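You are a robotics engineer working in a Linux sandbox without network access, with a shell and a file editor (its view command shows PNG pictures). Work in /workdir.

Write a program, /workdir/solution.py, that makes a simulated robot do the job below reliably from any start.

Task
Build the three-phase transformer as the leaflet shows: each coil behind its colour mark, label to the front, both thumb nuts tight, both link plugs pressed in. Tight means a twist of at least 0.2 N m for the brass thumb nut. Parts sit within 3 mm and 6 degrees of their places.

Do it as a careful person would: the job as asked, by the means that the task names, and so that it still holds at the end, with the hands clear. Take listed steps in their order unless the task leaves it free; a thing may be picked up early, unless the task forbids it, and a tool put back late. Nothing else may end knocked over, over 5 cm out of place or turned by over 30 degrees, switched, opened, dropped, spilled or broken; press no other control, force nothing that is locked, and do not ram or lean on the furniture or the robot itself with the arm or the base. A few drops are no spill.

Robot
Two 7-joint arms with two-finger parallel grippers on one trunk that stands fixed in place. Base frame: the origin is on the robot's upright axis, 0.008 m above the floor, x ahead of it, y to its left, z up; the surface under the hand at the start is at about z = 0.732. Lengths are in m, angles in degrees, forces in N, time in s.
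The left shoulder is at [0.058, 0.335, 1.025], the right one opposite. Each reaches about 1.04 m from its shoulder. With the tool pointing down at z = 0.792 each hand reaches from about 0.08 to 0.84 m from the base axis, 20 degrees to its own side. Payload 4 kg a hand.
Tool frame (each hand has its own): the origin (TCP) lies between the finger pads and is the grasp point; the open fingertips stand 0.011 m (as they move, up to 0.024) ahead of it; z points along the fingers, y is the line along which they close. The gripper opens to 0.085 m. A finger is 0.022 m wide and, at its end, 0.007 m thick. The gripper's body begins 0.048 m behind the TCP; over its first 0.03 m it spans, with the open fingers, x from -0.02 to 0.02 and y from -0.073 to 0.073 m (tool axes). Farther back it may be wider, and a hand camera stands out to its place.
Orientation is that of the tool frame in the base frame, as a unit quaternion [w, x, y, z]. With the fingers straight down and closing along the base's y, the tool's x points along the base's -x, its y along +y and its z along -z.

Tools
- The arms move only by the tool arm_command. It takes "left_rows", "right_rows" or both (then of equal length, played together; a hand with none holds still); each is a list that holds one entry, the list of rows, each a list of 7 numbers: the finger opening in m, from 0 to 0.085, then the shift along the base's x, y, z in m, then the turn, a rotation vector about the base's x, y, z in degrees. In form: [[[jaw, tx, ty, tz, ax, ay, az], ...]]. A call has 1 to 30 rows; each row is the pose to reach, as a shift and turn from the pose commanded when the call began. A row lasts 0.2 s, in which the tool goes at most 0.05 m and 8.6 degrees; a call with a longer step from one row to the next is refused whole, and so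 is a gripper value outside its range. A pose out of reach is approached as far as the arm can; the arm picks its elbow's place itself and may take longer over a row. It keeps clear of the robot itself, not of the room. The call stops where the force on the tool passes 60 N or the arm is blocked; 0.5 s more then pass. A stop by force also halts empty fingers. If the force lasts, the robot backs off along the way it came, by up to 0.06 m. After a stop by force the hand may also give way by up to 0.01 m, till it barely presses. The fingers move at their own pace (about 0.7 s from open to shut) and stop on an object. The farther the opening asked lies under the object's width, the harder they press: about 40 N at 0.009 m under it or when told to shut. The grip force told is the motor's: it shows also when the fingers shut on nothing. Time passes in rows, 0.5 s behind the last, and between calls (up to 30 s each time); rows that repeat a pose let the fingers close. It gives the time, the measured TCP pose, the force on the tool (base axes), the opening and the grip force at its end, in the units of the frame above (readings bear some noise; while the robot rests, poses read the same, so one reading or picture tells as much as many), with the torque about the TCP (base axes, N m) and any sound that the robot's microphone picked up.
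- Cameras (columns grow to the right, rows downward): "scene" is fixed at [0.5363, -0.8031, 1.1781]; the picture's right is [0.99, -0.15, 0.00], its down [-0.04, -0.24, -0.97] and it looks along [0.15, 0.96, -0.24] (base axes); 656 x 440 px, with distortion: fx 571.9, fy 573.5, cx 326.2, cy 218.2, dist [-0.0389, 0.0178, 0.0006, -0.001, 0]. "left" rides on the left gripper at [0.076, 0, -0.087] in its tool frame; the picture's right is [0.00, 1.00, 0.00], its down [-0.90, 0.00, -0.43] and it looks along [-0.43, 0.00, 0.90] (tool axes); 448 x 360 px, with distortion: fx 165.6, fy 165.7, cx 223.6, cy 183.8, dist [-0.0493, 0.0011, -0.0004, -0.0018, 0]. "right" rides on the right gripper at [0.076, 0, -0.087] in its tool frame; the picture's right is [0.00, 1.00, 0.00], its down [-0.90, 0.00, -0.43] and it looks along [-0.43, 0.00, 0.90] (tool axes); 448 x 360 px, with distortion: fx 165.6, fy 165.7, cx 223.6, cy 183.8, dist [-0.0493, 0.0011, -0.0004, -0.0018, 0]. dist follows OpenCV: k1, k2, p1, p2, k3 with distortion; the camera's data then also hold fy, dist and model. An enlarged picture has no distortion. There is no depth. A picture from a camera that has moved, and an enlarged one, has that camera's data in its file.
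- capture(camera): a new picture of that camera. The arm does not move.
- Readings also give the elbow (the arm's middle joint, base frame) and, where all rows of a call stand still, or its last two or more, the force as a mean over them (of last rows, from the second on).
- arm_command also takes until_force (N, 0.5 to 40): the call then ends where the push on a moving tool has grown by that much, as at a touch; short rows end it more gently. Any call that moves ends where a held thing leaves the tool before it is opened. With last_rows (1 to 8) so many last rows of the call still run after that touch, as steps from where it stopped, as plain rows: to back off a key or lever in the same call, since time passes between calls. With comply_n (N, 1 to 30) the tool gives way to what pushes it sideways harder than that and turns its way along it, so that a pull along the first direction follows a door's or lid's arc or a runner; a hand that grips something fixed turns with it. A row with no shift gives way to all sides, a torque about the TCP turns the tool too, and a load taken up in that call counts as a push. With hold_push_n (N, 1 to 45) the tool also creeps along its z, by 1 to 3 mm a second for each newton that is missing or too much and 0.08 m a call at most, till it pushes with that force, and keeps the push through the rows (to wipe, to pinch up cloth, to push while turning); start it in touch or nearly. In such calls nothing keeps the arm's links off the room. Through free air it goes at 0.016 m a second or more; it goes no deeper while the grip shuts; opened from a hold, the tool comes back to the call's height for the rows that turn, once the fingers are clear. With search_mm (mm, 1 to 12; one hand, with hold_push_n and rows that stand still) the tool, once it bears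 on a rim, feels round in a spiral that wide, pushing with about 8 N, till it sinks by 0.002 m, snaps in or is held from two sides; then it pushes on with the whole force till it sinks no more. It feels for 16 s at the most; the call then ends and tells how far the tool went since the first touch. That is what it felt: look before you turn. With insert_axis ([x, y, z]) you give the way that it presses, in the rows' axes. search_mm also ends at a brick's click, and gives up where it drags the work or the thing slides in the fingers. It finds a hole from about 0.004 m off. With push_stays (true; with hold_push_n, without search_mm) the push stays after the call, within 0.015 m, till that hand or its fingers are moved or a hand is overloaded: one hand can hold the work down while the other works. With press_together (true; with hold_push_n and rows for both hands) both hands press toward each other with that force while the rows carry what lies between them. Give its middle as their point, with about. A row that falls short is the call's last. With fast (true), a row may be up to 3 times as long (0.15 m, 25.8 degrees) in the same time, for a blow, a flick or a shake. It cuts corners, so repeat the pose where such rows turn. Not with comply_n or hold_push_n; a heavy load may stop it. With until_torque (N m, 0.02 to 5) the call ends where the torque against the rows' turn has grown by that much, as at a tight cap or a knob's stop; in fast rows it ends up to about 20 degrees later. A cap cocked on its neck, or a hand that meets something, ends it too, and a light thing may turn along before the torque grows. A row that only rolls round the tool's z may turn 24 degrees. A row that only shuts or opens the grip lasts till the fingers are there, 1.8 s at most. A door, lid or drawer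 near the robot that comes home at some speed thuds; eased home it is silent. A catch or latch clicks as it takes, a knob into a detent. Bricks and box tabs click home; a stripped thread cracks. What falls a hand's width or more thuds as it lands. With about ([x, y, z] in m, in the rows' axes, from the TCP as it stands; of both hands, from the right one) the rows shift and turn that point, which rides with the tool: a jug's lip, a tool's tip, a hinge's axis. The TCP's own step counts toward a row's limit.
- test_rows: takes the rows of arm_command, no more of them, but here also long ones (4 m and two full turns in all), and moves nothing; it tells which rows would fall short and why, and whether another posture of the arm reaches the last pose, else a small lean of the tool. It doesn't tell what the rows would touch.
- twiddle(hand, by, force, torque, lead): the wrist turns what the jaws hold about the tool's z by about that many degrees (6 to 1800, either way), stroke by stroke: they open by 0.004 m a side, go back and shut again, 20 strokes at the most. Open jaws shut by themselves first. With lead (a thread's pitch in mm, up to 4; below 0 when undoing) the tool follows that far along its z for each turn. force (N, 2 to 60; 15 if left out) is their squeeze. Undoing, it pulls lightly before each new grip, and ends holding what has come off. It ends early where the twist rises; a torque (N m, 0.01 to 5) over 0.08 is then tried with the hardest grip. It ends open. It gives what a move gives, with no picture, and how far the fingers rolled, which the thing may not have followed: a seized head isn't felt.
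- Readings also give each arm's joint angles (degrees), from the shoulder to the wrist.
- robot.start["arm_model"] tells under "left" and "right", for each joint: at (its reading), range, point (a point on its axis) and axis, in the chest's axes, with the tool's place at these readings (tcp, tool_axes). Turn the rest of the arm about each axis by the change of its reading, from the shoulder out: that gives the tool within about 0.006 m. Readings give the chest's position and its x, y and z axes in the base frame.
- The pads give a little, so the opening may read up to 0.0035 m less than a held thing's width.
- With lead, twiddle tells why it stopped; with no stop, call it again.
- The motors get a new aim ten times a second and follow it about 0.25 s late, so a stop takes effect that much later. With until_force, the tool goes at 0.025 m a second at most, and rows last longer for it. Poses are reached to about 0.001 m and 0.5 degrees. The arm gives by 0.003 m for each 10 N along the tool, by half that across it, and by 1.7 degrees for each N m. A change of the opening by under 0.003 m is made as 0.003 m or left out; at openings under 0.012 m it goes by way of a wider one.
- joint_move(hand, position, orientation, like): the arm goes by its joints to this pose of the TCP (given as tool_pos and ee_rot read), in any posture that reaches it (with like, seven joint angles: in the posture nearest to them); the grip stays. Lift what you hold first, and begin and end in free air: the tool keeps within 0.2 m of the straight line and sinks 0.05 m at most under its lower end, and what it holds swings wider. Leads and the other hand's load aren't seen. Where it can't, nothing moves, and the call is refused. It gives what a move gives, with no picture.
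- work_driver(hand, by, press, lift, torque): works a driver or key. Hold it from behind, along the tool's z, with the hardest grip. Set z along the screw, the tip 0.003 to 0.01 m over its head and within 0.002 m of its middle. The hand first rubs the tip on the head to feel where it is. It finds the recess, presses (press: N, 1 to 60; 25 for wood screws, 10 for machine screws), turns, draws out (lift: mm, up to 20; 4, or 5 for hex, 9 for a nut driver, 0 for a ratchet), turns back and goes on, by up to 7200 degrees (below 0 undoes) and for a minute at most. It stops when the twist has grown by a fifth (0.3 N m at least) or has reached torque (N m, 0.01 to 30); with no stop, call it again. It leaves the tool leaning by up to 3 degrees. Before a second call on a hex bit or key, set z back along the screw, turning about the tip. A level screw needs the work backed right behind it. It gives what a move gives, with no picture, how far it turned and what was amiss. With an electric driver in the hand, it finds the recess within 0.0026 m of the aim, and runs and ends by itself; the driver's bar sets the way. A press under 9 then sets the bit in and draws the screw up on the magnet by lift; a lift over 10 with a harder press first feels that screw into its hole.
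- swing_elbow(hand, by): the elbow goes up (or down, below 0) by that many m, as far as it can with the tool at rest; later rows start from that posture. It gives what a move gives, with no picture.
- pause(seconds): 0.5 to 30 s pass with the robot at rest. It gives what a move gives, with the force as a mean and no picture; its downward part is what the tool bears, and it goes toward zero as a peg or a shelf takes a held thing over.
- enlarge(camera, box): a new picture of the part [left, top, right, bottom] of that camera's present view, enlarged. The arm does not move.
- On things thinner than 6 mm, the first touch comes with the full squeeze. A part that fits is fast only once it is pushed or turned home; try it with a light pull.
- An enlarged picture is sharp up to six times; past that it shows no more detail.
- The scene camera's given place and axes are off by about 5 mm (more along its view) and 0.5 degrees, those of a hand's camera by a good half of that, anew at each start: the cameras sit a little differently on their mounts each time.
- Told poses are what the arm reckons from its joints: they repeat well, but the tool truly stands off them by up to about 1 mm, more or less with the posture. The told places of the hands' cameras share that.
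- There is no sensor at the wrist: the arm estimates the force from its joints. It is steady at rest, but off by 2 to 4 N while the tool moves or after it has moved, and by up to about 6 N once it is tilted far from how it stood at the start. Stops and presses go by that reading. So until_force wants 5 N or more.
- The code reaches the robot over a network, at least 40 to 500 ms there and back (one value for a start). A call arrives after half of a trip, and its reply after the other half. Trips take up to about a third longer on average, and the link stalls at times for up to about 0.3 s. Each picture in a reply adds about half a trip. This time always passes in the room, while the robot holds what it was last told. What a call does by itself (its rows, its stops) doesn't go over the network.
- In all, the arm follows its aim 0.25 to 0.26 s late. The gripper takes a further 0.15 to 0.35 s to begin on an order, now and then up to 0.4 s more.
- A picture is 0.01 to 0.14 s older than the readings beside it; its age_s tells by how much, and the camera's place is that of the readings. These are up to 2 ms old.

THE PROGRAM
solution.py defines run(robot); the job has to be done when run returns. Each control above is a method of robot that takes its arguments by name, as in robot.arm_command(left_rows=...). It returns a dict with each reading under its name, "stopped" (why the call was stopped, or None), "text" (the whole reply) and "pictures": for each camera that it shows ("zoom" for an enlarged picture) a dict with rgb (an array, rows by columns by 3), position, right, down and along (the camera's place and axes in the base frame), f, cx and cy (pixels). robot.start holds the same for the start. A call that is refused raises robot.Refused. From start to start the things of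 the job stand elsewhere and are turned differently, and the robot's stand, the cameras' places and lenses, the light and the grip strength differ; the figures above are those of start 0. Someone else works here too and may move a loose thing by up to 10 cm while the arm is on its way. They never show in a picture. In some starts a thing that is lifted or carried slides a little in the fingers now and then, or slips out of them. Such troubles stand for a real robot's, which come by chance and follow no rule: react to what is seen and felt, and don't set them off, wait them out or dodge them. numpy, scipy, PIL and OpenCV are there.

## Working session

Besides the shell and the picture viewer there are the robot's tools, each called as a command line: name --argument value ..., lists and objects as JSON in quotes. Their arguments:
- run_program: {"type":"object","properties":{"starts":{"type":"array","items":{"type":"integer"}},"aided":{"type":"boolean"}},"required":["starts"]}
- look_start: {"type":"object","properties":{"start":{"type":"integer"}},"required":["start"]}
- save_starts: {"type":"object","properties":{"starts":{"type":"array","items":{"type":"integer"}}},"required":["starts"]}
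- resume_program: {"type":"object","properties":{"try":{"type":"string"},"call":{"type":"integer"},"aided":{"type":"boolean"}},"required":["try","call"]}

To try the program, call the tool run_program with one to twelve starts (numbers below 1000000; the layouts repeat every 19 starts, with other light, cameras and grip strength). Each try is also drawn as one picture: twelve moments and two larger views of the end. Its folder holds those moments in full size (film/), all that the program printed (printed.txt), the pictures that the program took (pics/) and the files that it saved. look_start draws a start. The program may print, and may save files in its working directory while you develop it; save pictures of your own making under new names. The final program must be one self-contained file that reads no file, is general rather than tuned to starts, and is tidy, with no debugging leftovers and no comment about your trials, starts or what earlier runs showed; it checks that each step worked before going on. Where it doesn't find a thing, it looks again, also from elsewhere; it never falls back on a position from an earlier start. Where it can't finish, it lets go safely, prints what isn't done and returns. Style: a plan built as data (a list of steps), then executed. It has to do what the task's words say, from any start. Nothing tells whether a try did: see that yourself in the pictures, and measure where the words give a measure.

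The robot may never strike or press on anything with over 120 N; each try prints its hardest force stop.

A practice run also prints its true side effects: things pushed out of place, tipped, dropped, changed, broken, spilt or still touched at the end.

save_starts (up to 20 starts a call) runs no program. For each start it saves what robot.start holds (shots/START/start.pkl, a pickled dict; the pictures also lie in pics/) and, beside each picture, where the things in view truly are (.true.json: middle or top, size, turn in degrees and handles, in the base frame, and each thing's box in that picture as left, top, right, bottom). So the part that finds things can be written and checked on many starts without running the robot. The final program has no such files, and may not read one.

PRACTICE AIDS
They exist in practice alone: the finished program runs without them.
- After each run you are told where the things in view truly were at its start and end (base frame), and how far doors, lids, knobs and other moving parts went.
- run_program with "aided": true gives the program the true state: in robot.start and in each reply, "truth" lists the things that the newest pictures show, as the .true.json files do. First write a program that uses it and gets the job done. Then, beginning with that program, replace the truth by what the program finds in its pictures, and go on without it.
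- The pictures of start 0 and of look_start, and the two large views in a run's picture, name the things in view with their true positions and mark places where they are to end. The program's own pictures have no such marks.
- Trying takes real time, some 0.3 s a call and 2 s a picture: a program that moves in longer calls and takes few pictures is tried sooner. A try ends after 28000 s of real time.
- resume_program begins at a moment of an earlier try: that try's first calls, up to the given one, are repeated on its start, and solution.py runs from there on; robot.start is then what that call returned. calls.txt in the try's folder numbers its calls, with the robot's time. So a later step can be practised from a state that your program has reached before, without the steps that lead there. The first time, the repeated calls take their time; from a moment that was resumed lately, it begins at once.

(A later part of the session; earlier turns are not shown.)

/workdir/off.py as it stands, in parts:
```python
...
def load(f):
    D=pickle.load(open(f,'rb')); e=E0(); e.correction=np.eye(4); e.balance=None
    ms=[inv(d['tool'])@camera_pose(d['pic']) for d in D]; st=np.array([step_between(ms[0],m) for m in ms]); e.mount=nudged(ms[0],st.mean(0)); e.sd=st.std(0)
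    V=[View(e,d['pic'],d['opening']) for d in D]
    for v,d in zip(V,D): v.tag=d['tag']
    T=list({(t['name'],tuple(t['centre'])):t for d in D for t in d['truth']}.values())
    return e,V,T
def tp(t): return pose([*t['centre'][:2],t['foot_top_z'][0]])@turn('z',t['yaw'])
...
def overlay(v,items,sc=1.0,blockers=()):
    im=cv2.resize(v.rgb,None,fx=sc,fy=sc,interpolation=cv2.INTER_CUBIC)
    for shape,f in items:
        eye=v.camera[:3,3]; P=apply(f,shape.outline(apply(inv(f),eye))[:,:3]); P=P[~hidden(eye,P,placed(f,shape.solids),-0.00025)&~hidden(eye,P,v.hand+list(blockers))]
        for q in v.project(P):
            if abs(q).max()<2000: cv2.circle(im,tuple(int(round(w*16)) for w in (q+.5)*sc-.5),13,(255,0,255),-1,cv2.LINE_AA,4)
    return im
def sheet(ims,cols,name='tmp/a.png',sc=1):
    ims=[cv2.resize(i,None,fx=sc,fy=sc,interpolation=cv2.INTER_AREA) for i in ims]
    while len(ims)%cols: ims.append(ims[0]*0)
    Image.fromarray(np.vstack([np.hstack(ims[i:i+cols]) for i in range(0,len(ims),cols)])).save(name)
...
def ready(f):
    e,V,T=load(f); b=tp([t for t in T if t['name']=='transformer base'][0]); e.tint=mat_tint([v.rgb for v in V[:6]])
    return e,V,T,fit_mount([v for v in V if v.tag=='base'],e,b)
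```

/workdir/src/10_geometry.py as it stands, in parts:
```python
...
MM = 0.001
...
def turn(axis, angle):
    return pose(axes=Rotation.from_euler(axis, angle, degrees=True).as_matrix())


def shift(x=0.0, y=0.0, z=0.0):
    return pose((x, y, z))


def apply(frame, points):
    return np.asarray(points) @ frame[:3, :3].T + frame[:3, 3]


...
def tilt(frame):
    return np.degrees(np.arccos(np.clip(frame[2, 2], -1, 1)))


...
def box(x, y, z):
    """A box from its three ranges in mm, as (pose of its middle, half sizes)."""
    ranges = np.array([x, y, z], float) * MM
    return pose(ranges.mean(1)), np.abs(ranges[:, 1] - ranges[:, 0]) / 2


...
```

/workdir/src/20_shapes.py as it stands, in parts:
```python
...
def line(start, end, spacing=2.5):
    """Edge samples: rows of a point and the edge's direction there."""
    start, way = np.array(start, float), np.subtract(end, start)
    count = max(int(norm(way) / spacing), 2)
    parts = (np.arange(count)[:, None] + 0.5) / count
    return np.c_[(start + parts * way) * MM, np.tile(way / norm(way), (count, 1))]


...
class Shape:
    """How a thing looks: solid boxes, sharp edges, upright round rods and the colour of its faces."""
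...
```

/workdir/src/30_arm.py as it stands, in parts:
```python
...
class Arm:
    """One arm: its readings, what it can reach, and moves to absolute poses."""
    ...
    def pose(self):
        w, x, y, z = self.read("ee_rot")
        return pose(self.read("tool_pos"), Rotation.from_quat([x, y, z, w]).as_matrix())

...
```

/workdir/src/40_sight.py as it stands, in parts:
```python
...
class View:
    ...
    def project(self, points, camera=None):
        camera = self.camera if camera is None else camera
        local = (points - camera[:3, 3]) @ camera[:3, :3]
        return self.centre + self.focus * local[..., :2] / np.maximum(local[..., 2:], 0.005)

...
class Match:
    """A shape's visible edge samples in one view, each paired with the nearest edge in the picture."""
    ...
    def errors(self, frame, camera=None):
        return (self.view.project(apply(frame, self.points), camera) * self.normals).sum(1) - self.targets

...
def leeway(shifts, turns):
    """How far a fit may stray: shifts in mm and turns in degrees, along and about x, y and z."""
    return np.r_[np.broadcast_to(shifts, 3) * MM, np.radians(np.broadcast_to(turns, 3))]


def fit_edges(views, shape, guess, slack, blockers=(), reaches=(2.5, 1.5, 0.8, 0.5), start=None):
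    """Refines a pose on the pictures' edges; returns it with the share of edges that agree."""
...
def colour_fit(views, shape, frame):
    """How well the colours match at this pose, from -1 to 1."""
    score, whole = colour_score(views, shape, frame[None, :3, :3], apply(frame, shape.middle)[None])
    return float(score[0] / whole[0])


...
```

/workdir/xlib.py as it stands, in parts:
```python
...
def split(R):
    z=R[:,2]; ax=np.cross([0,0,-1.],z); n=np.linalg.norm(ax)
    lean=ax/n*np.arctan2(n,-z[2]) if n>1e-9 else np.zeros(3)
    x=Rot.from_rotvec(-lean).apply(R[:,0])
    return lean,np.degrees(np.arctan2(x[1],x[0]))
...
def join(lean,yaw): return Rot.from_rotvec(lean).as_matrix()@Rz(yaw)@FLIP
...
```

```bash
cd /workdir && cat > lay.py <<'E'
import json,glob,numpy as np,sys,os
def things(s):
    T={}
    for f in glob.glob(f'shots/{s}/pics/*.true.json'):
        d=json.load(open(f))
        d=d if isinstance(d,list) else d.get('things',d)
        for t in d: T[(t['name'],tuple(t['centre']))]=t
    return list(T.values())
if __name__=='__main__':
  for s in map(int,sys.argv[1:]):
    T=things(s)
    print(s,s%19,min(t['foot_top_z'][0] for t in T if 'coil' in t['name']),' '.join(f"{t['name'].split()[0][:3]}{t['name'].split()[-1][:2]}({t['centre'][0]:.2f},{t['centre'][1]:.2f},{t['yaw']:.0f}{','+str(t['tilt']) if t['tilt'] else ''})" for t in sorted(T,key=lambda t:t['name']) if any(w in t['name'] for w in ['d coil','n coil','w coil','yoke','clamp bar','thumb','link','transformer base'])))
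E
python3 lay.py 10 29 48 67 86 105 17 36 55 74 93 112 14 33 52 71 0 19 38 57 1 20 39 58
```

```text
10 10 0.75 branu(0.71,-0.10,178) branu(0.75,-0.15,-76) claba(0.83,0.01,-120) greco(0.84,0.17,-106) iroyo(0.51,0.04,113) linpl(0.59,-0.09,-104) linpl(0.67,-0.12,-100,70) redco(0.52,0.18,-102) yelco(0.76,0.23,-94)
29 10 0.735 branu(0.71,-0.10,178) branu(0.75,-0.15,-76) claba(0.83,0.01,-120) greco(0.84,0.17,-106) iroyo(0.51,0.04,113) linpl(0.59,-0.09,-104) linpl(0.67,-0.12,-100,70) redco(0.52,0.18,-102) yelco(0.76,0.23,-94)
48 10 0.741 branu(0.71,-0.10,178) branu(0.75,-0.15,-76) claba(0.83,0.01,-120) greco(0.84,0.17,-106) iroyo(0.51,0.04,113) linpl(0.59,-0.09,-104) linpl(0.67,-0.12,-100,70) redco(0.52,0.18,-102) traba(0.68,0.07,-104) yelco(0.76,0.23,-94)
67 10 0.736 branu(0.71,-0.10,178) branu(0.75,-0.15,-76) claba(0.83,0.01,-120) greco(0.84,0.17,-106) iroyo(0.51,0.04,113) linpl(0.59,-0.09,-104) linpl(0.67,-0.12,-100,70) redco(0.52,0.18,-102) yelco(0.76,0.23,-94)
86 10 0.745 branu(0.71,-0.10,178) branu(0.75,-0.15,-76) claba(0.83,0.01,-120) greco(0.84,0.17,-106) iroyo(0.51,0.04,113) linpl(0.59,-0.09,-104) linpl(0.67,-0.12,-100,70) redco(0.52,0.18,-102) traba(0.68,0.07,-104) yelco(0.76,0.23,-94)
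105 10 0.741 branu(0.71,-0.10,178) branu(0.75,-0.15,-76) claba(0.83,0.01,-120) greco(0.84,0.17,-106) iroyo(0.51,0.04,113) linpl(0.59,-0.09,-104) linpl(0.67,-0.12,-100,70) redco(0.52,0.18,-102) yelco(0.76,0.23,-94)
17 17 0.75 branu(0.72,-0.04,-105) branu(0.75,-0.12,-74) claba(0.83,0.02,-99) greco(0.86,0.21,-60) iroyo(0.73,0.44,0) linpl(0.60,-0.04,-101) linpl(0.65,-0.06,-101) redco(0.60,0.32,-144) yelco(0.75,0.33,164)
36 17 0.734 branu(0.72,-0.04,-105) branu(0.75,-0.12,-74) claba(0.83,0.02,-99) greco(0.86,0.21,-60) iroyo(0.73,0.44,0) linpl(0.60,-0.04,-101) linpl(0.65,-0.06,-101) redco(0.60,0.32,-144) traba(0.69,0.13,-101) yelco(0.75,0.33,164)
55 17 0.739 branu(0.72,-0.04,-105) branu(0.75,-0.12,-74) claba(0.83,0.02,-99) greco(0.86,0.21,-60) iroyo(0.73,0.44,0) linpl(0.60,-0.04,-101) linpl(0.65,-0.06,-101) redco(0.60,0.32,-144) traba(0.69,0.13,-101) yelco(0.75,0.33,164)
74 17 0.745 branu(0.72,-0.04,-105) branu(0.75,-0.12,-74) claba(0.83,0.02,-99) greco(0.86,0.21,-60) iroyo(0.73,0.44,0) linpl(0.60,-0.04,-101) linpl(0.65,-0.05,-101) redco(0.60,0.32,-144) yelco(0.75,0.33,164)
93 17 0.74 branu(0.72,-0.04,-105) branu(0.75,-0.12,-74) claba(0.83,0.02,-99) greco(0.86,0.21,-60) iroyo(0.73,0.44,0) linpl(0.60,-0.04,-101) linpl(0.65,-0.05,-101) redco(0.60,0.32,-144) traba(0.69,0.13,-101) yelco(0.75,0.33,164)
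112 17 0.743 branu(0.72,-0.04,-105) branu(0.75,-0.12,-74) claba(0.83,0.02,-99) greco(0.86,0.21,-60) iroyo(0.73,0.44,0) linpl(0.60,-0.04,-101) linpl(0.65,-0.06,-101) redco(0.60,0.32,-144) yelco(0.75,0.33,164)
14 14 0.732 branu(0.81,0.30,-132) branu(0.82,0.19,-71) claba(0.83,0.46,110) greco(0.74,0.60,-158) iroyo(0.67,0.75,-31) linpl(0.68,0.18,69,90) linpl(0.71,0.20,-80) redco(0.55,0.53,12) traba(0.69,0.38,-80) yelco(0.67,0.58,-75)
33 14 0.743 branu(0.75,0.34,-132) branu(0.77,0.23,-71) claba(0.78,0.50,110) greco(0.69,0.65,-158) iroyo(0.61,0.80,-31) linpl(0.62,0.22,69,90) linpl(0.66,0.24,-80) redco(0.49,0.57,12) traba(0.63,0.42,-80) yelco(0.61,0.62,-75)
52 14 0.737 branu(0.81,0.30,-132) branu(0.82,0.19,-71) claba(0.83,0.46,110) greco(0.74,0.60,-158) iroyo(0.67,0.75,-31) linpl(0.68,0.18,69,90) linpl(0.71,0.20,-80) redco(0.55,0.53,12) traba(0.69,0.38,-80) yelco(0.67,0.58,-75)
71 14 0.747 branu(0.81,0.30,-132) branu(0.82,0.19,-71) claba(0.83,0.46,109) greco(0.74,0.60,-158) iroyo(0.67,0.75,-31) linpl(0.68,0.17,69,90) linpl(0.71,0.20,-80) redco(0.55,0.53,12) yelco(0.67,0.58,-75)
0 0 0.732 branu(0.83,0.24,-91) branu(0.80,0.14,-116) claba(0.70,0.73,-168) greco(0.86,0.49,-74) iroyo(0.64,0.61,14) linpl(0.71,0.17,113,90) linpl(0.74,0.19,-78) redco(0.52,0.41,-92) yelco(0.70,0.55,-66)
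19 0 0.741 branu(0.74,0.22,-91) branu(0.70,0.12,-116) claba(0.60,0.71,-168) greco(0.76,0.47,-74) iroyo(0.54,0.59,14) linpl(0.62,0.15,113,90) linpl(0.65,0.17,-78) redco(0.43,0.39,-92) traba(0.61,0.35,-78) yelco(0.60,0.53,-66)
38 0 0.74 branu(0.74,0.22,-91) branu(0.70,0.12,-116) claba(0.60,0.71,-168) greco(0.76,0.47,-74) iroyo(0.54,0.59,14) linpl(0.62,0.15,113,90) linpl(0.65,0.17,-78) redco(0.43,0.39,-92) yelco(0.60,0.53,-66)
57 0 0.737 branu(0.83,0.24,-91) branu(0.80,0.14,-116) claba(0.69,0.73,-168) greco(0.86,0.49,-74) iroyo(0.63,0.62,14) linpl(0.71,0.17,113,90) linpl(0.74,0.19,-78) redco(0.52,0.41,-92) traba(0.70,0.37,-78) yelco(0.70,0.55,-66)
1 1 0.75 branu(0.62,0.07,151) branu(0.71,0.04,-89) claba(0.71,0.24,-95) greco(0.66,0.50,-124) iroyo(0.58,0.65,105) linpl(0.51,0.06,-87) linpl(0.56,0.06,-87) redco(0.46,0.42,-103) yelco(0.56,0.49,-94)
20 1 0.734 branu(0.62,0.07,151) branu(0.71,0.04,-89) claba(0.71,0.24,-95) greco(0.66,0.50,-124) iroyo(0.58,0.65,105) linpl(0.51,0.06,-87) linpl(0.56,0.06,-87) redco(0.46,0.42,-103) traba(0.55,0.24,-87) yelco(0.56,0.49,-94)
39 1 0.74 branu(0.62,0.07,151) branu(0.71,0.04,-89) claba(0.71,0.24,-95) greco(0.66,0.50,-124) iroyo(0.58,0.65,105) linpl(0.51,0.06,-87) linpl(0.56,0.06,-87) redco(0.46,0.42,-103) yelco(0.56,0.49,-94)
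58 1 0.748 branu(0.62,0.07,151) branu(0.71,0.04,-89) claba(0.71,0.24,-95) greco(0.66,0.50,-124) iroyo(0.58,0.65,105) linpl(0.51,0.06,-87) linpl(0.56,0.06,-87) redco(0.46,0.42,-103) traba(0.55,0.25,-87) yelco(0.56,0.49,-94)
```

```bash
cd /workdir && python3 -c "
import pickle
s=pickle.load(open('shots/10/start.pkl','rb')); print(s.keys()); print(s['text'][:300])
from off import *
class R: start=s
a=Arm(R,'left'); print(a.shoulder,a.upper_arm,a.forearm,a.hand, s['arm_model']['left']['range'])
ims=[]
for f in sorted(glob.glob('runs/00*/data.pkl')):
    e,V,T=load(f); ims+=[v.rgb for v in V if v.tag=='link plug']
sheet(ims,6,sc=0.65)
"
```

```text
dict_keys(['stopped', 'text', 'time', 'left_tool_pos', 'left_ee_rot', 'left_contact_force', 'left_moment', 'left_grip_width', 'left_grip_force', 'left_joint angles', 'left_elbow', 'right_tool_pos', 'right_ee_rot', 'right_contact_force', 'right_moment', 'right_grip_width', 'right_grip_force', 'right_joint angles', 'right_elbow', 'chest position', 'chest axes', 'pictures', 'arm_model'])
time: 0.0
left_tool_pos: [0.4713, 0.2719, 1.0602]
left_ee_rot: [0.001, 0.0, 1.0, 0.0]
left_contact_force: [0.0, 0.0, 0.0]
left_moment: [0.0, 0.0, 0.0]
left_grip_width: 0.0851
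left_grip_force: 0.0
left_joint angles: [-38.6, 40.0, -88.4, 85.1, 40.1, 92.6, 133.0]
left_elbow: [0.2598, 0.5049, 1.3511]
ri
[0.06 0.33 1.02] 0.4208371062537143 0.31441935373001456 0.30950042003202516 [[-175.0, 175.0], [-126.0, 126.0], [-175.0, 175.0], [2.0, 145.0], [-175.0, 175.0], [-117.0, 117.0], [-175.0, 175.0]]
```

View /workdir/tmp/a.png

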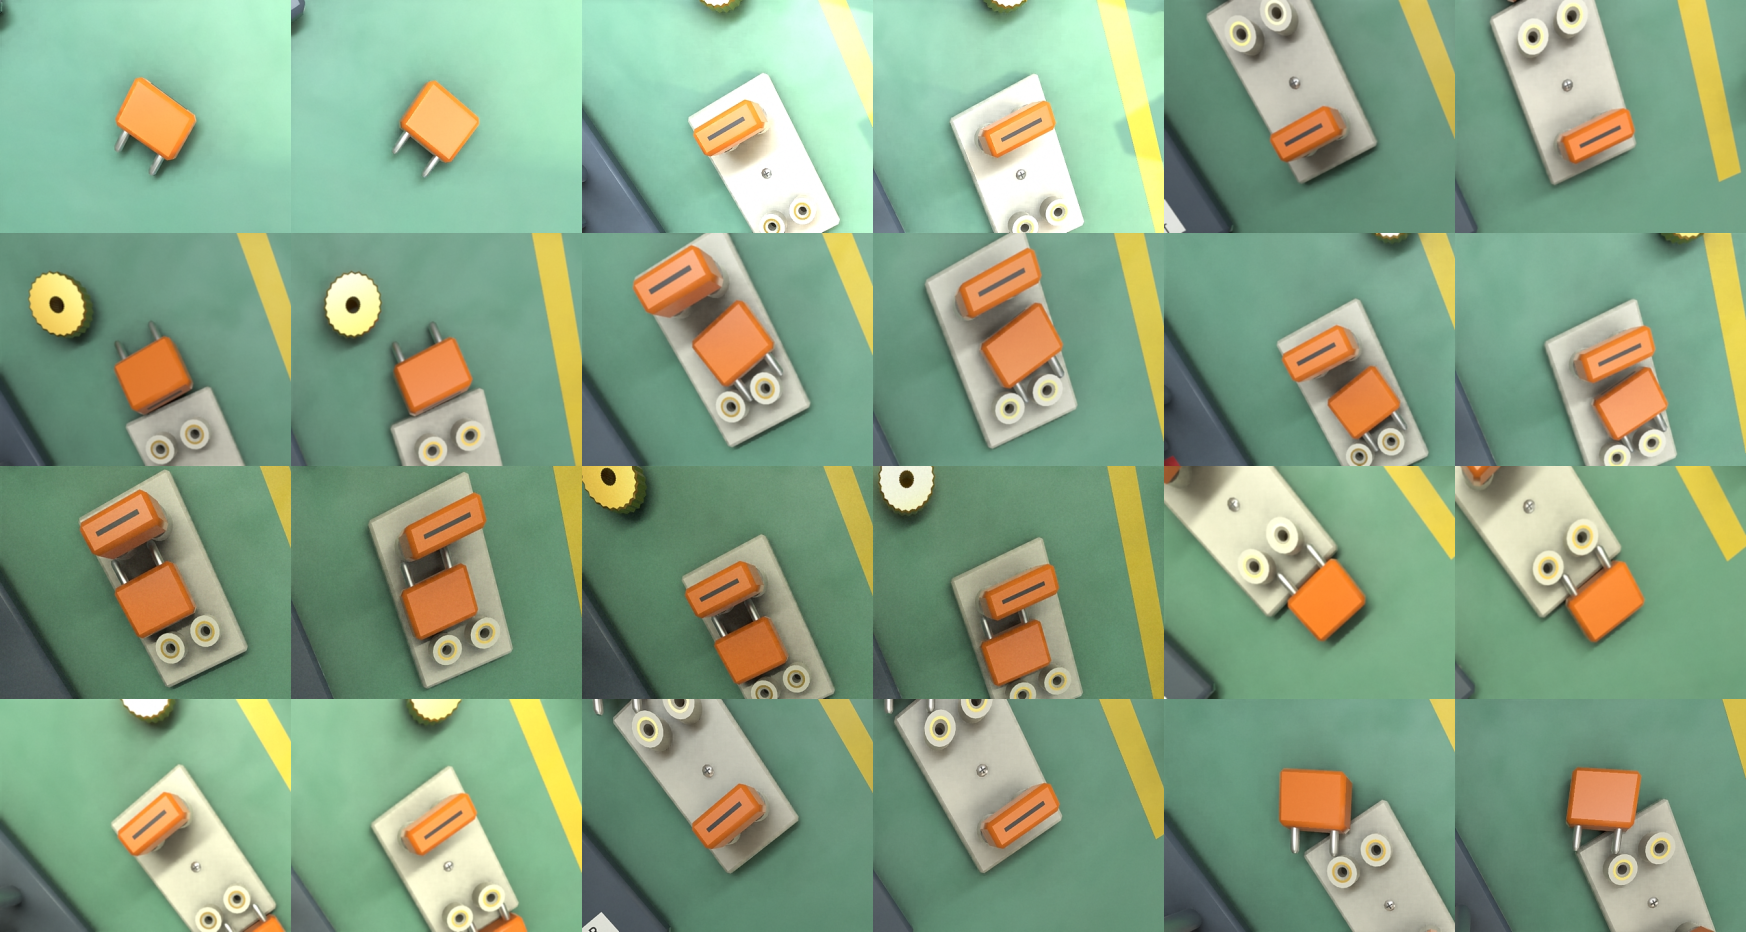

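```bash
cd /workdir && python3 - <<'E'
from off import *
ims=[]
for f,idx in (('runs/007_start15/data.pkl',0),('runs/009_start5/data.pkl',2),('runs/008_start10/data.pkl',0)):
    e,V,T=load(f); vs=[v for v in V if v.tag=='link plug']
    for v in vs[idx:idx+2]:
        ims.append(cv2.resize(v.rgb[30:280,100:350],None,fx=2.4,fy=2.4,interpolation=cv2.INTER_CUBIC))
    for t in T:
        if 'hold' in t['name'] or 'rack' in t['name'] or 'link' in t['name']: print(t)
sheet(ims,3)
E
```

```text
{'name': 'link plug', 'centre': [0.471, 0.104, 0.744], 'size': [0.031, 0.013, 0.035], 'yaw': 26.0, 'tilt': 90, 'foot_top_z': [0.738, 0.751]}
{'name': 'link plug', 'centre': [0.615, 0.063, 0.764], 'size': [0.031, 0.013, 0.035], 'yaw': -89.0, 'tilt': 0, 'foot_top_z': [0.747, 0.782]}
{'name': 'link plug', 'centre': [0.529, -0.013, 0.773], 'size': [0.031, 0.013, 0.035], 'yaw': -92.0, 'tilt': 0, 'foot_top_z': [0.755, 0.79]}
{'name': 'link plug', 'centre': [0.606, -0.008, 0.759], 'size': [0.031, 0.013, 0.035], 'yaw': 54.0, 'tilt': 102, 'foot_top_z': [0.746, 0.771]}
{'name': 'link plug', 'centre': [0.589, -0.093, 0.776], 'size': [0.031, 0.013, 0.035], 'yaw': -104.0, 'tilt': 0, 'foot_top_z': [0.759, 0.794]}
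{'name': 'link plug', 'centre': [0.672, -0.115, 0.758], 'size': [0.031, 0.013, 0.035], 'yaw': -100.0, 'tilt': 70, 'foot_top_z': [0.746, 0.77]}
```

View /workdir/tmp/a.png

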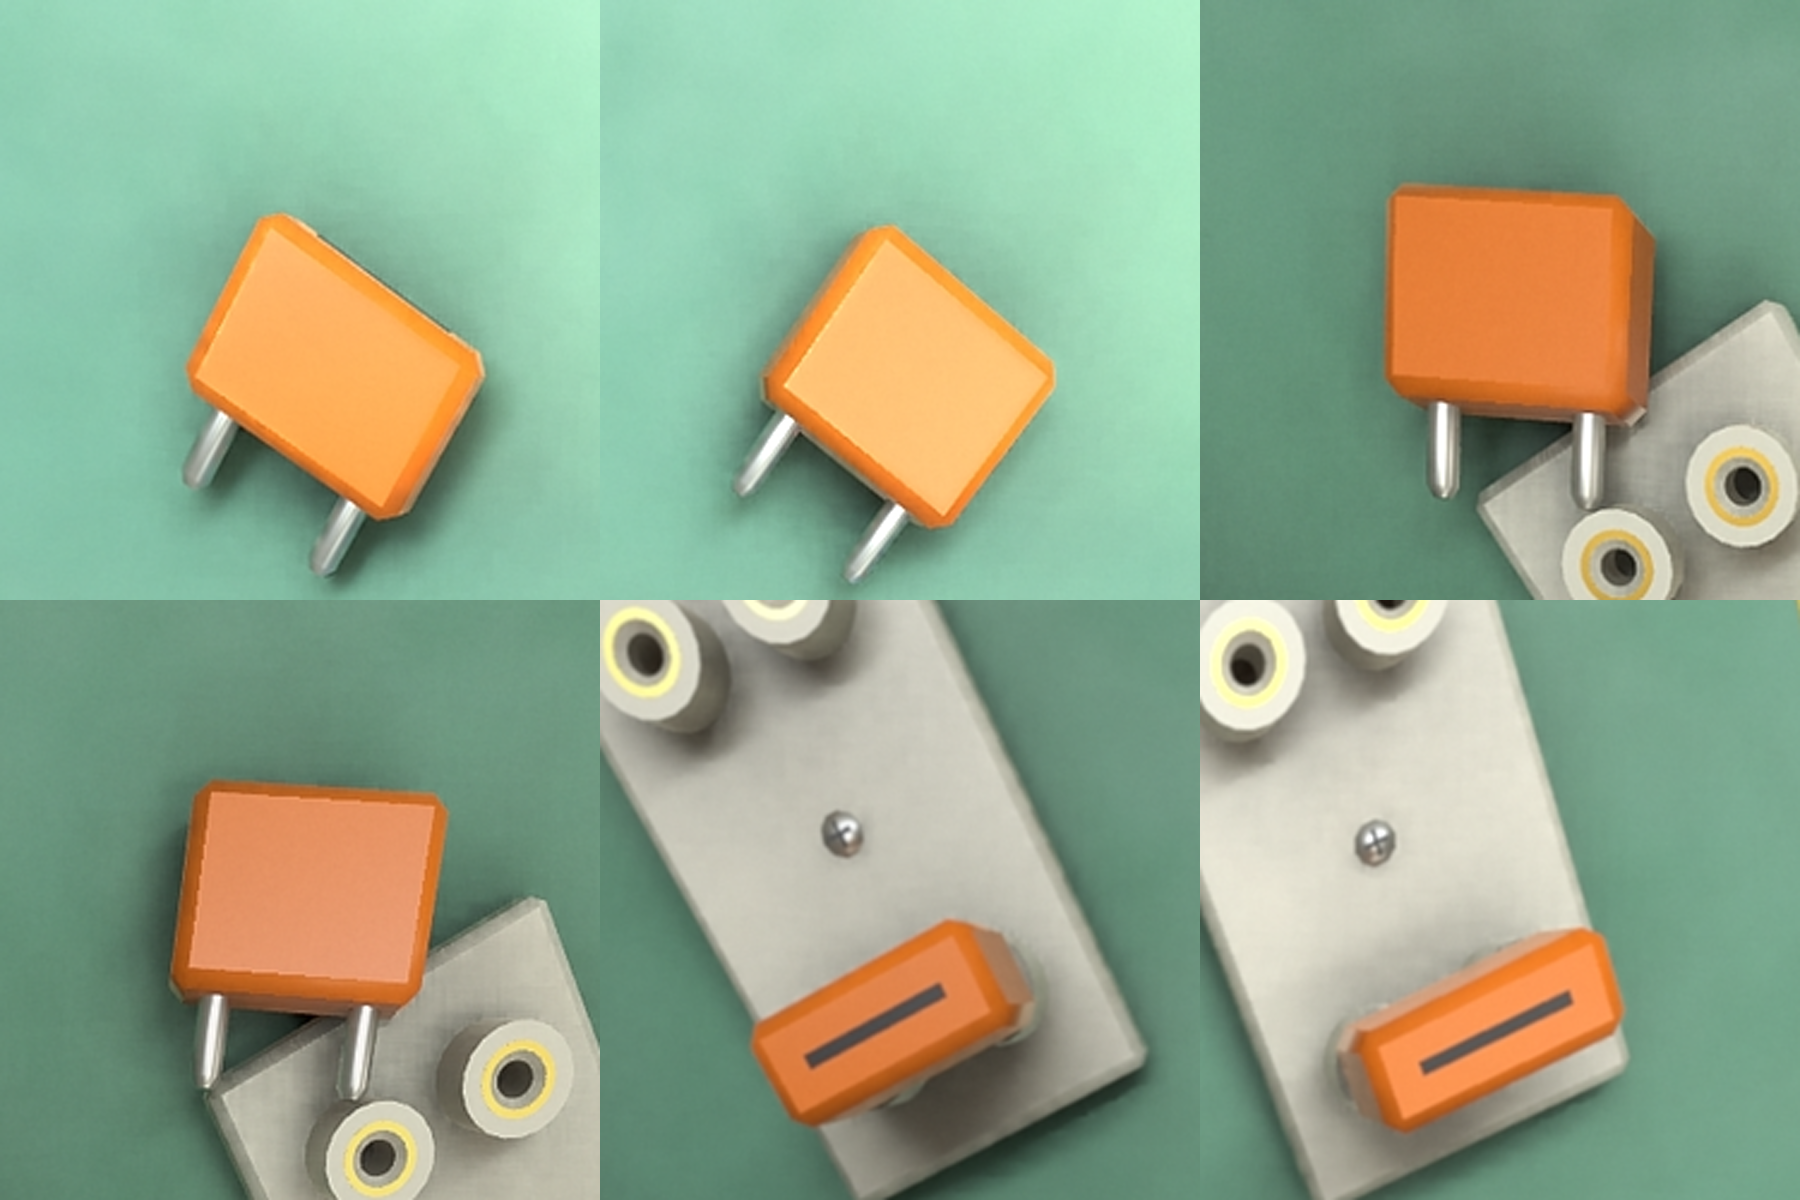

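```bash
cd /workdir && cat > dims_plug.py <<'E'
from off import *
def bevelled(low,high,bevel,spacing):
    mid,half=(np.add(low,high))/2,np.subtract(high,low)/2; E=[]
    for a,b,c in itertools.permutations(np.eye(3)):
        for i,j in itertools.product(SIDES,SIDES):
            p=mid+i*a*half+j*b*(half-bevel); E.append(line(p-c*(half-bevel),p+c*(half-bevel),norm(2*c*(half-bevel))/10.5))
    return np.vstack(E)
class S: outline=Shape.outline
def mk(p):
    hx,hy,z0,bv,px,pr,sx,sy,tip=p; s=S(); s.middle=PLUG.middle
    s.solids=[box((-hx+a,hx-a),(-hy+b,hy-b),(z0+c,35-c)) for a,b,c in bv*(1-np.eye(3))]+[box((-hx+bv*.66,hx-bv*.66),(-hy+bv*.66,hy-bv*.66),(z0+bv*.66,35-bv*.66))]
    s.edges=np.vstack([bevelled((-hx,-hy,z0),(hx,hy,35),bv,1.5),line((-sx,-sy,35.2),(sx,-sy,35.2),sx/5.2),line((-sx,sy,35.2),(sx,sy,35.2),sx/5.2),line((sx,-sy,35.2),(sx,sy,35.2)),line((-sx,-sy,35.2),(-sx,sy,35.2))]+[line((x-.6,0,tip),(x+.6,0,tip)) for x in (-px,px)])
    s.rods=[(x,0,(3,11),2) for x in (-px,px)]; return s
p=np.array([15.5,6.5,13,2,9.5,2,9.5,.9,0]); items=[]
for f in sorted(glob.glob('runs/00*/data.pkl')):
    e,V,T,B=ready(f)
    for t in T:
        if t['name']!='link plug': continue
        vs=sorted([v for v in V if v.tag==t['name']],key=lambda v:norm(v.project(np.array(t['centre']))-v.size/2))[:2]
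        if t['tilt']==0: G=[tp(t)]
        else: G=[pose(t['centre'])@turn('z',y)@turn('x',t['tilt'])@shift(*-PLUG.middle) for y in range(0,360,8)]
        G=sorted(G,key=lambda g:-colour_fit(vs,PLUG,g))[:5]
        F,q=max((fit_edges(vs,mk(p),g,leeway(2,4)) for g in G),key=lambda r:r[1]); items.append([vs,F,t]); print(f,t['tilt'],round(tilt(F)),round(q,2),(apply(F,PLUG.middle)-t['centre'])*1e3)
def score(p,refit=True):
    s=mk(p); tot=0
    for it in items:
        F=fit_edges(it[0],s,it[1],leeway(2,4),reaches=(0.8,0.5))[0]
        if refit: it[1]=F
        for v in it[0]:
            m=Match(v,s,F,0.7*MM); tot+=np.exp(-m.errors(F)**2).sum()/max(m.expected,1)
    return tot/len(items)/2
for rep in range(2):
  for k,st in ((2,.4),(0,.15),(1,.15),(3,.15),(4,.15),(8,.5)):
    r=[score(p+np.eye(9)[k]*st*d,False) for d in (-2,-1,0,1,2)]; p[k]+=st*(np.argmax(r)-2); print(k,np.round(r,3)*100,p); score(p)
sheet([overlay(it[0][1],[(mk(p),it[1])],2)[110:610,200:700] for it in items],4,sc=.85)
E
python3 dims_plug.py
```

```text
runs/007_start15/data.pkl 90 92 0.68 [-0.98  1.13  1.82]
runs/007_start15/data.pkl 0 0 0.94 [0.04 0.4  0.87]
runs/008_start10/data.pkl 0 0 0.86 [0.91 0.32 1.86]
runs/008_start10/data.pkl 70 65 0.5 [-0.2   0.58  0.75]
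runs/009_start0/data.pkl 90 94 0.55 [-1.37 -0.54  0.26]
runs/009_start0/data.pkl 0 2 0.62 [-0.01  1.07  3.58]
runs/009_start11/data.pkl 90 89 0.53 [ 0.04  0.37 -0.03]
runs/009_start11/data.pkl 0 1 0.85 [-0.63  1.59 -0.68]
runs/009_start18/data.pkl 98 98 0.66 [ 0.16 -0.4  -0.17]
runs/009_start18/data.pkl 0 0 0.91 [ 0.33 -0.04  0.77]
runs/009_start5/data.pkl 0 0 0.92 [ 0.05  0.62 -0.64]
runs/009_start5/data.pkl 102 104 0.73 [ 0.49 -0.21 -1.38]
2 [64.1 64.9 64.5 63.4 62.7] [15.5  6.5 12.6  2.   9.5  2.   9.5  0.9  0. ]
0 [57.1 61.9 65.2 63.4 57.6] [15.5  6.5 12.6  2.   9.5  2.   9.5  0.9  0. ]
1 [56.4 62.2 65.4 62.  56.2] [15.5  6.5 12.6  2.   9.5  2.   9.5  0.9  0. ]
3 [57.8 64.2 65.3 60.4 54. ] [15.5  6.5 12.6  2.   9.5  2.   9.5  0.9  0. ]
4 [64.  64.7 65.5 65.  64.1] [15.5  6.5 12.6  2.   9.5  2.   9.5  0.9  0. ]
8 [65.4 65.2 65.2 65.4 65.2] [15.5  6.5 12.6  2.   9.5  2.   9.5  0.9 -1. ]
2 [64.1 64.7 65.5 64.8 63.9] [15.5  6.5 12.6  2.   9.5  2.   9.5  0.9 -1. ]
0 [57.6 62.1 65.5 63.3 57.9] [15.5  6.5 12.6  2.   9.5  2.   9.5  0.9 -1. ]
1 [56.3 62.1 65.3 62.1 56.2] [15.5  6.5 12.6  2.   9.5  2.   9.5  0.9 -1. ]
3 [57.9 64.1 65.3 60.3 54. ] [15.5  6.5 12.6  2.   9.5  2.   9.5  0.9 -1. ]
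4 [64.  64.7 65.5 65.  64.1] [15.5  6.5 12.6  2.   9.5  2.   9.5  0.9 -1. ]
8 [65.3 65.3 65.4 65.3 65.3] [15.5  6.5 12.6  2.   9.5  2.   9.5  0.9 -1. ]
```

View /workdir/tmp/a.png

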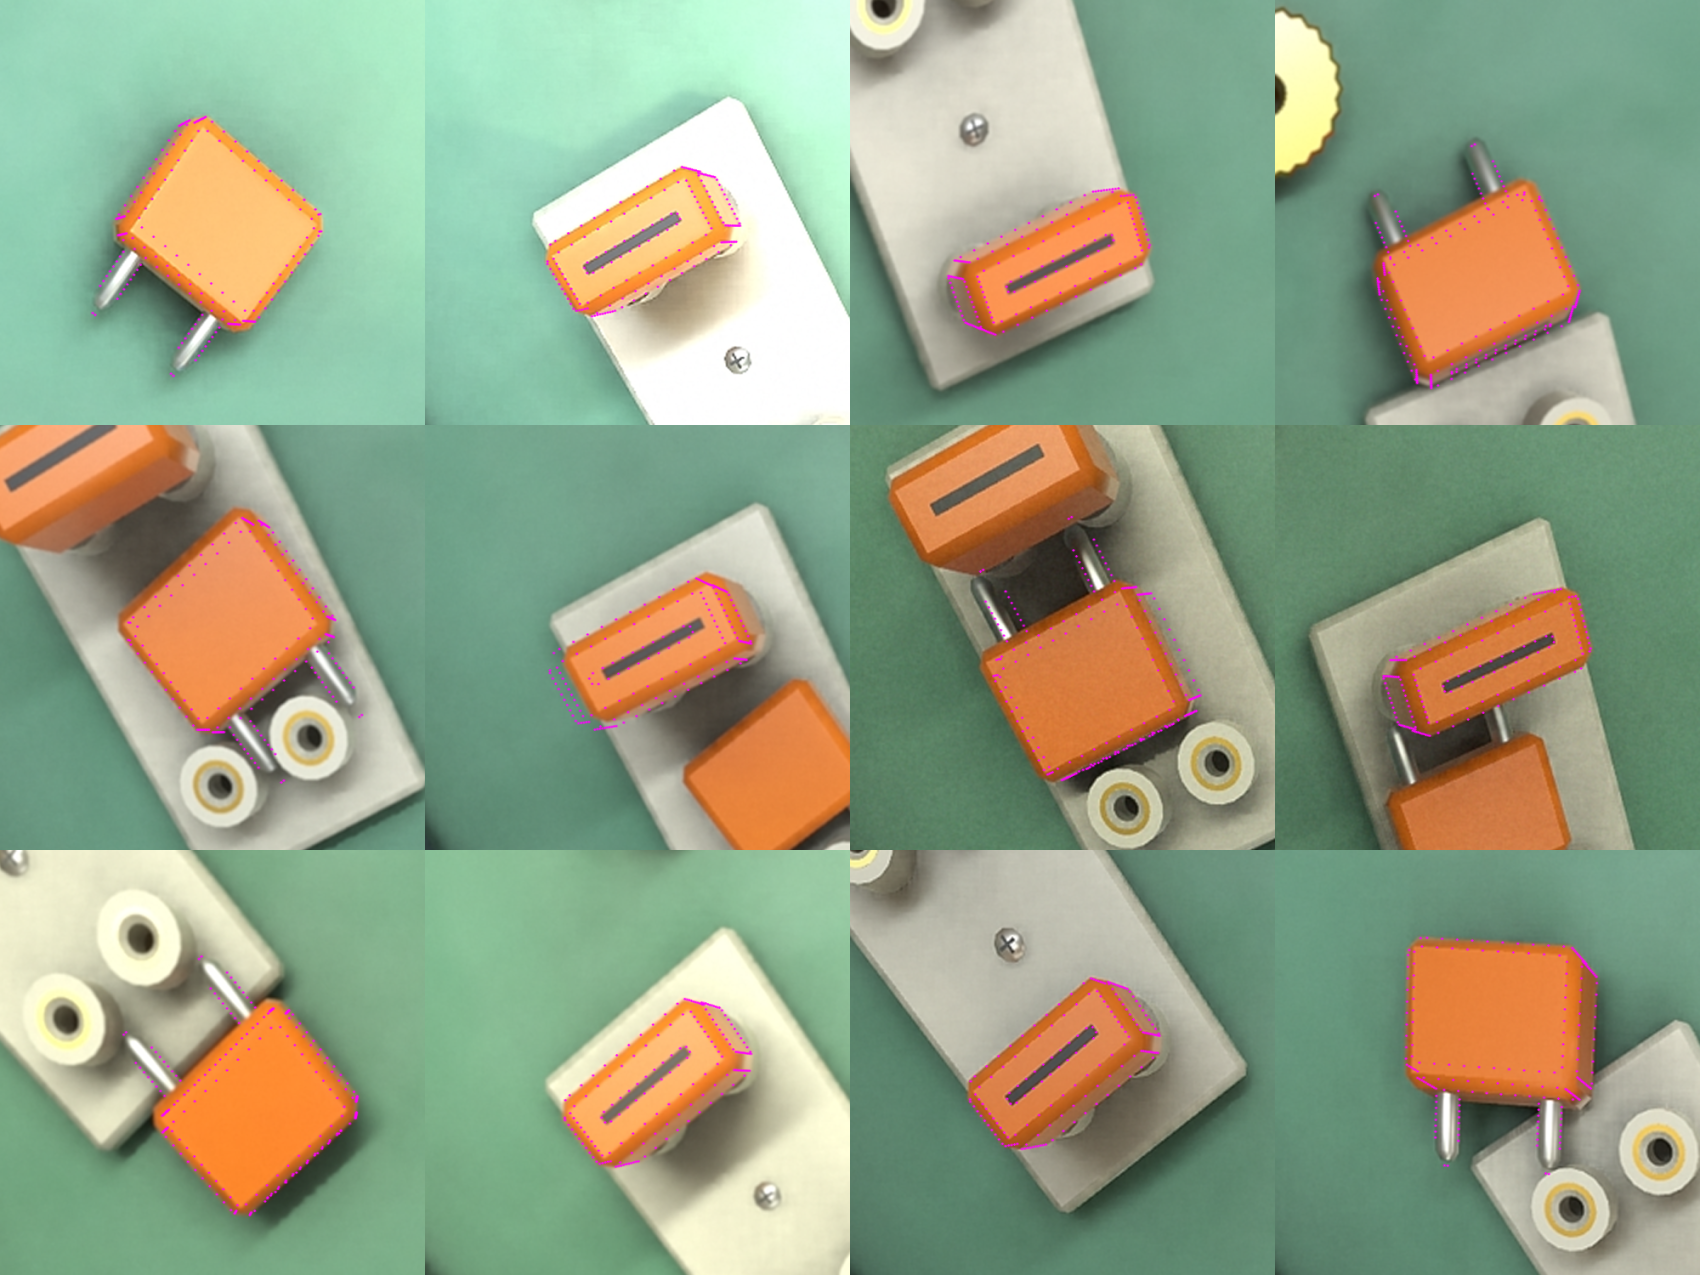

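```bash
cd /workdir && sed -i 's/p=np.array(\[15.5,6.5,13,2/p=np.array([15.5,6.5,10.8,2/; s/(3,11),2)/(2.5,10),2)/; s/for rep in range(2)/for rep in range(1)/' dims_plug.py && python3 dims_plug.py
```

```text
runs/007_start15/data.pkl 90 92 0.82 [-0.91  1.06  1.6 ]
runs/007_start15/data.pkl 0 0 0.94 [0.03 0.41 0.95]
runs/008_start10/data.pkl 0 0 0.9 [0.82 0.24 1.9 ]
runs/008_start10/data.pkl 70 69 0.58 [0.4  0.6  1.16]
runs/009_start0/data.pkl 90 87 0.52 [-0.45 -0.04  1.16]
runs/009_start0/data.pkl 0 2 0.62 [0.04 1.13 3.81]
runs/009_start11/data.pkl 90 90 0.64 [-0.08  1.13 -0.54]
runs/009_start11/data.pkl 0 0 0.94 [-0.45  1.88 -0.47]
runs/009_start18/data.pkl 98 98 0.78 [ 0.14 -0.41 -0.18]
runs/009_start18/data.pkl 0 0 0.94 [0.39 0.02 0.87]
runs/009_start5/data.pkl 0 0 0.95 [ 0.09  0.65 -0.6 ]
runs/009_start5/data.pkl 102 102 0.89 [ 0.52 -0.22 -1.51]
2 [65.2 67.1 70.1 68.5 64.5] [15.5  6.5 10.8  2.   9.5  2.   9.5  0.9  0. ]
0 [61.8 66.8 70.1 66.9 60.7] [15.5  6.5 10.8  2.   9.5  2.   9.5  0.9  0. ]
1 [61.3 67.5 70.1 66.3 60.3] [15.5  6.5 10.8  2.   9.5  2.   9.5  0.9  0. ]
3 [59.3 67.1 70.  65.1 57.5] [15.5  6.5 10.8  2.   9.5  2.   9.5  0.9  0. ]
4 [68.4 69.3 70.  69.7 68.7] [15.5  6.5 10.8  2.   9.5  2.   9.5  0.9  0. ]
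8 [69.9 70.1 70.1 70.1 69.9] [15.5  6.5 10.8  2.   9.5  2.   9.5  0.9  0.5]
```

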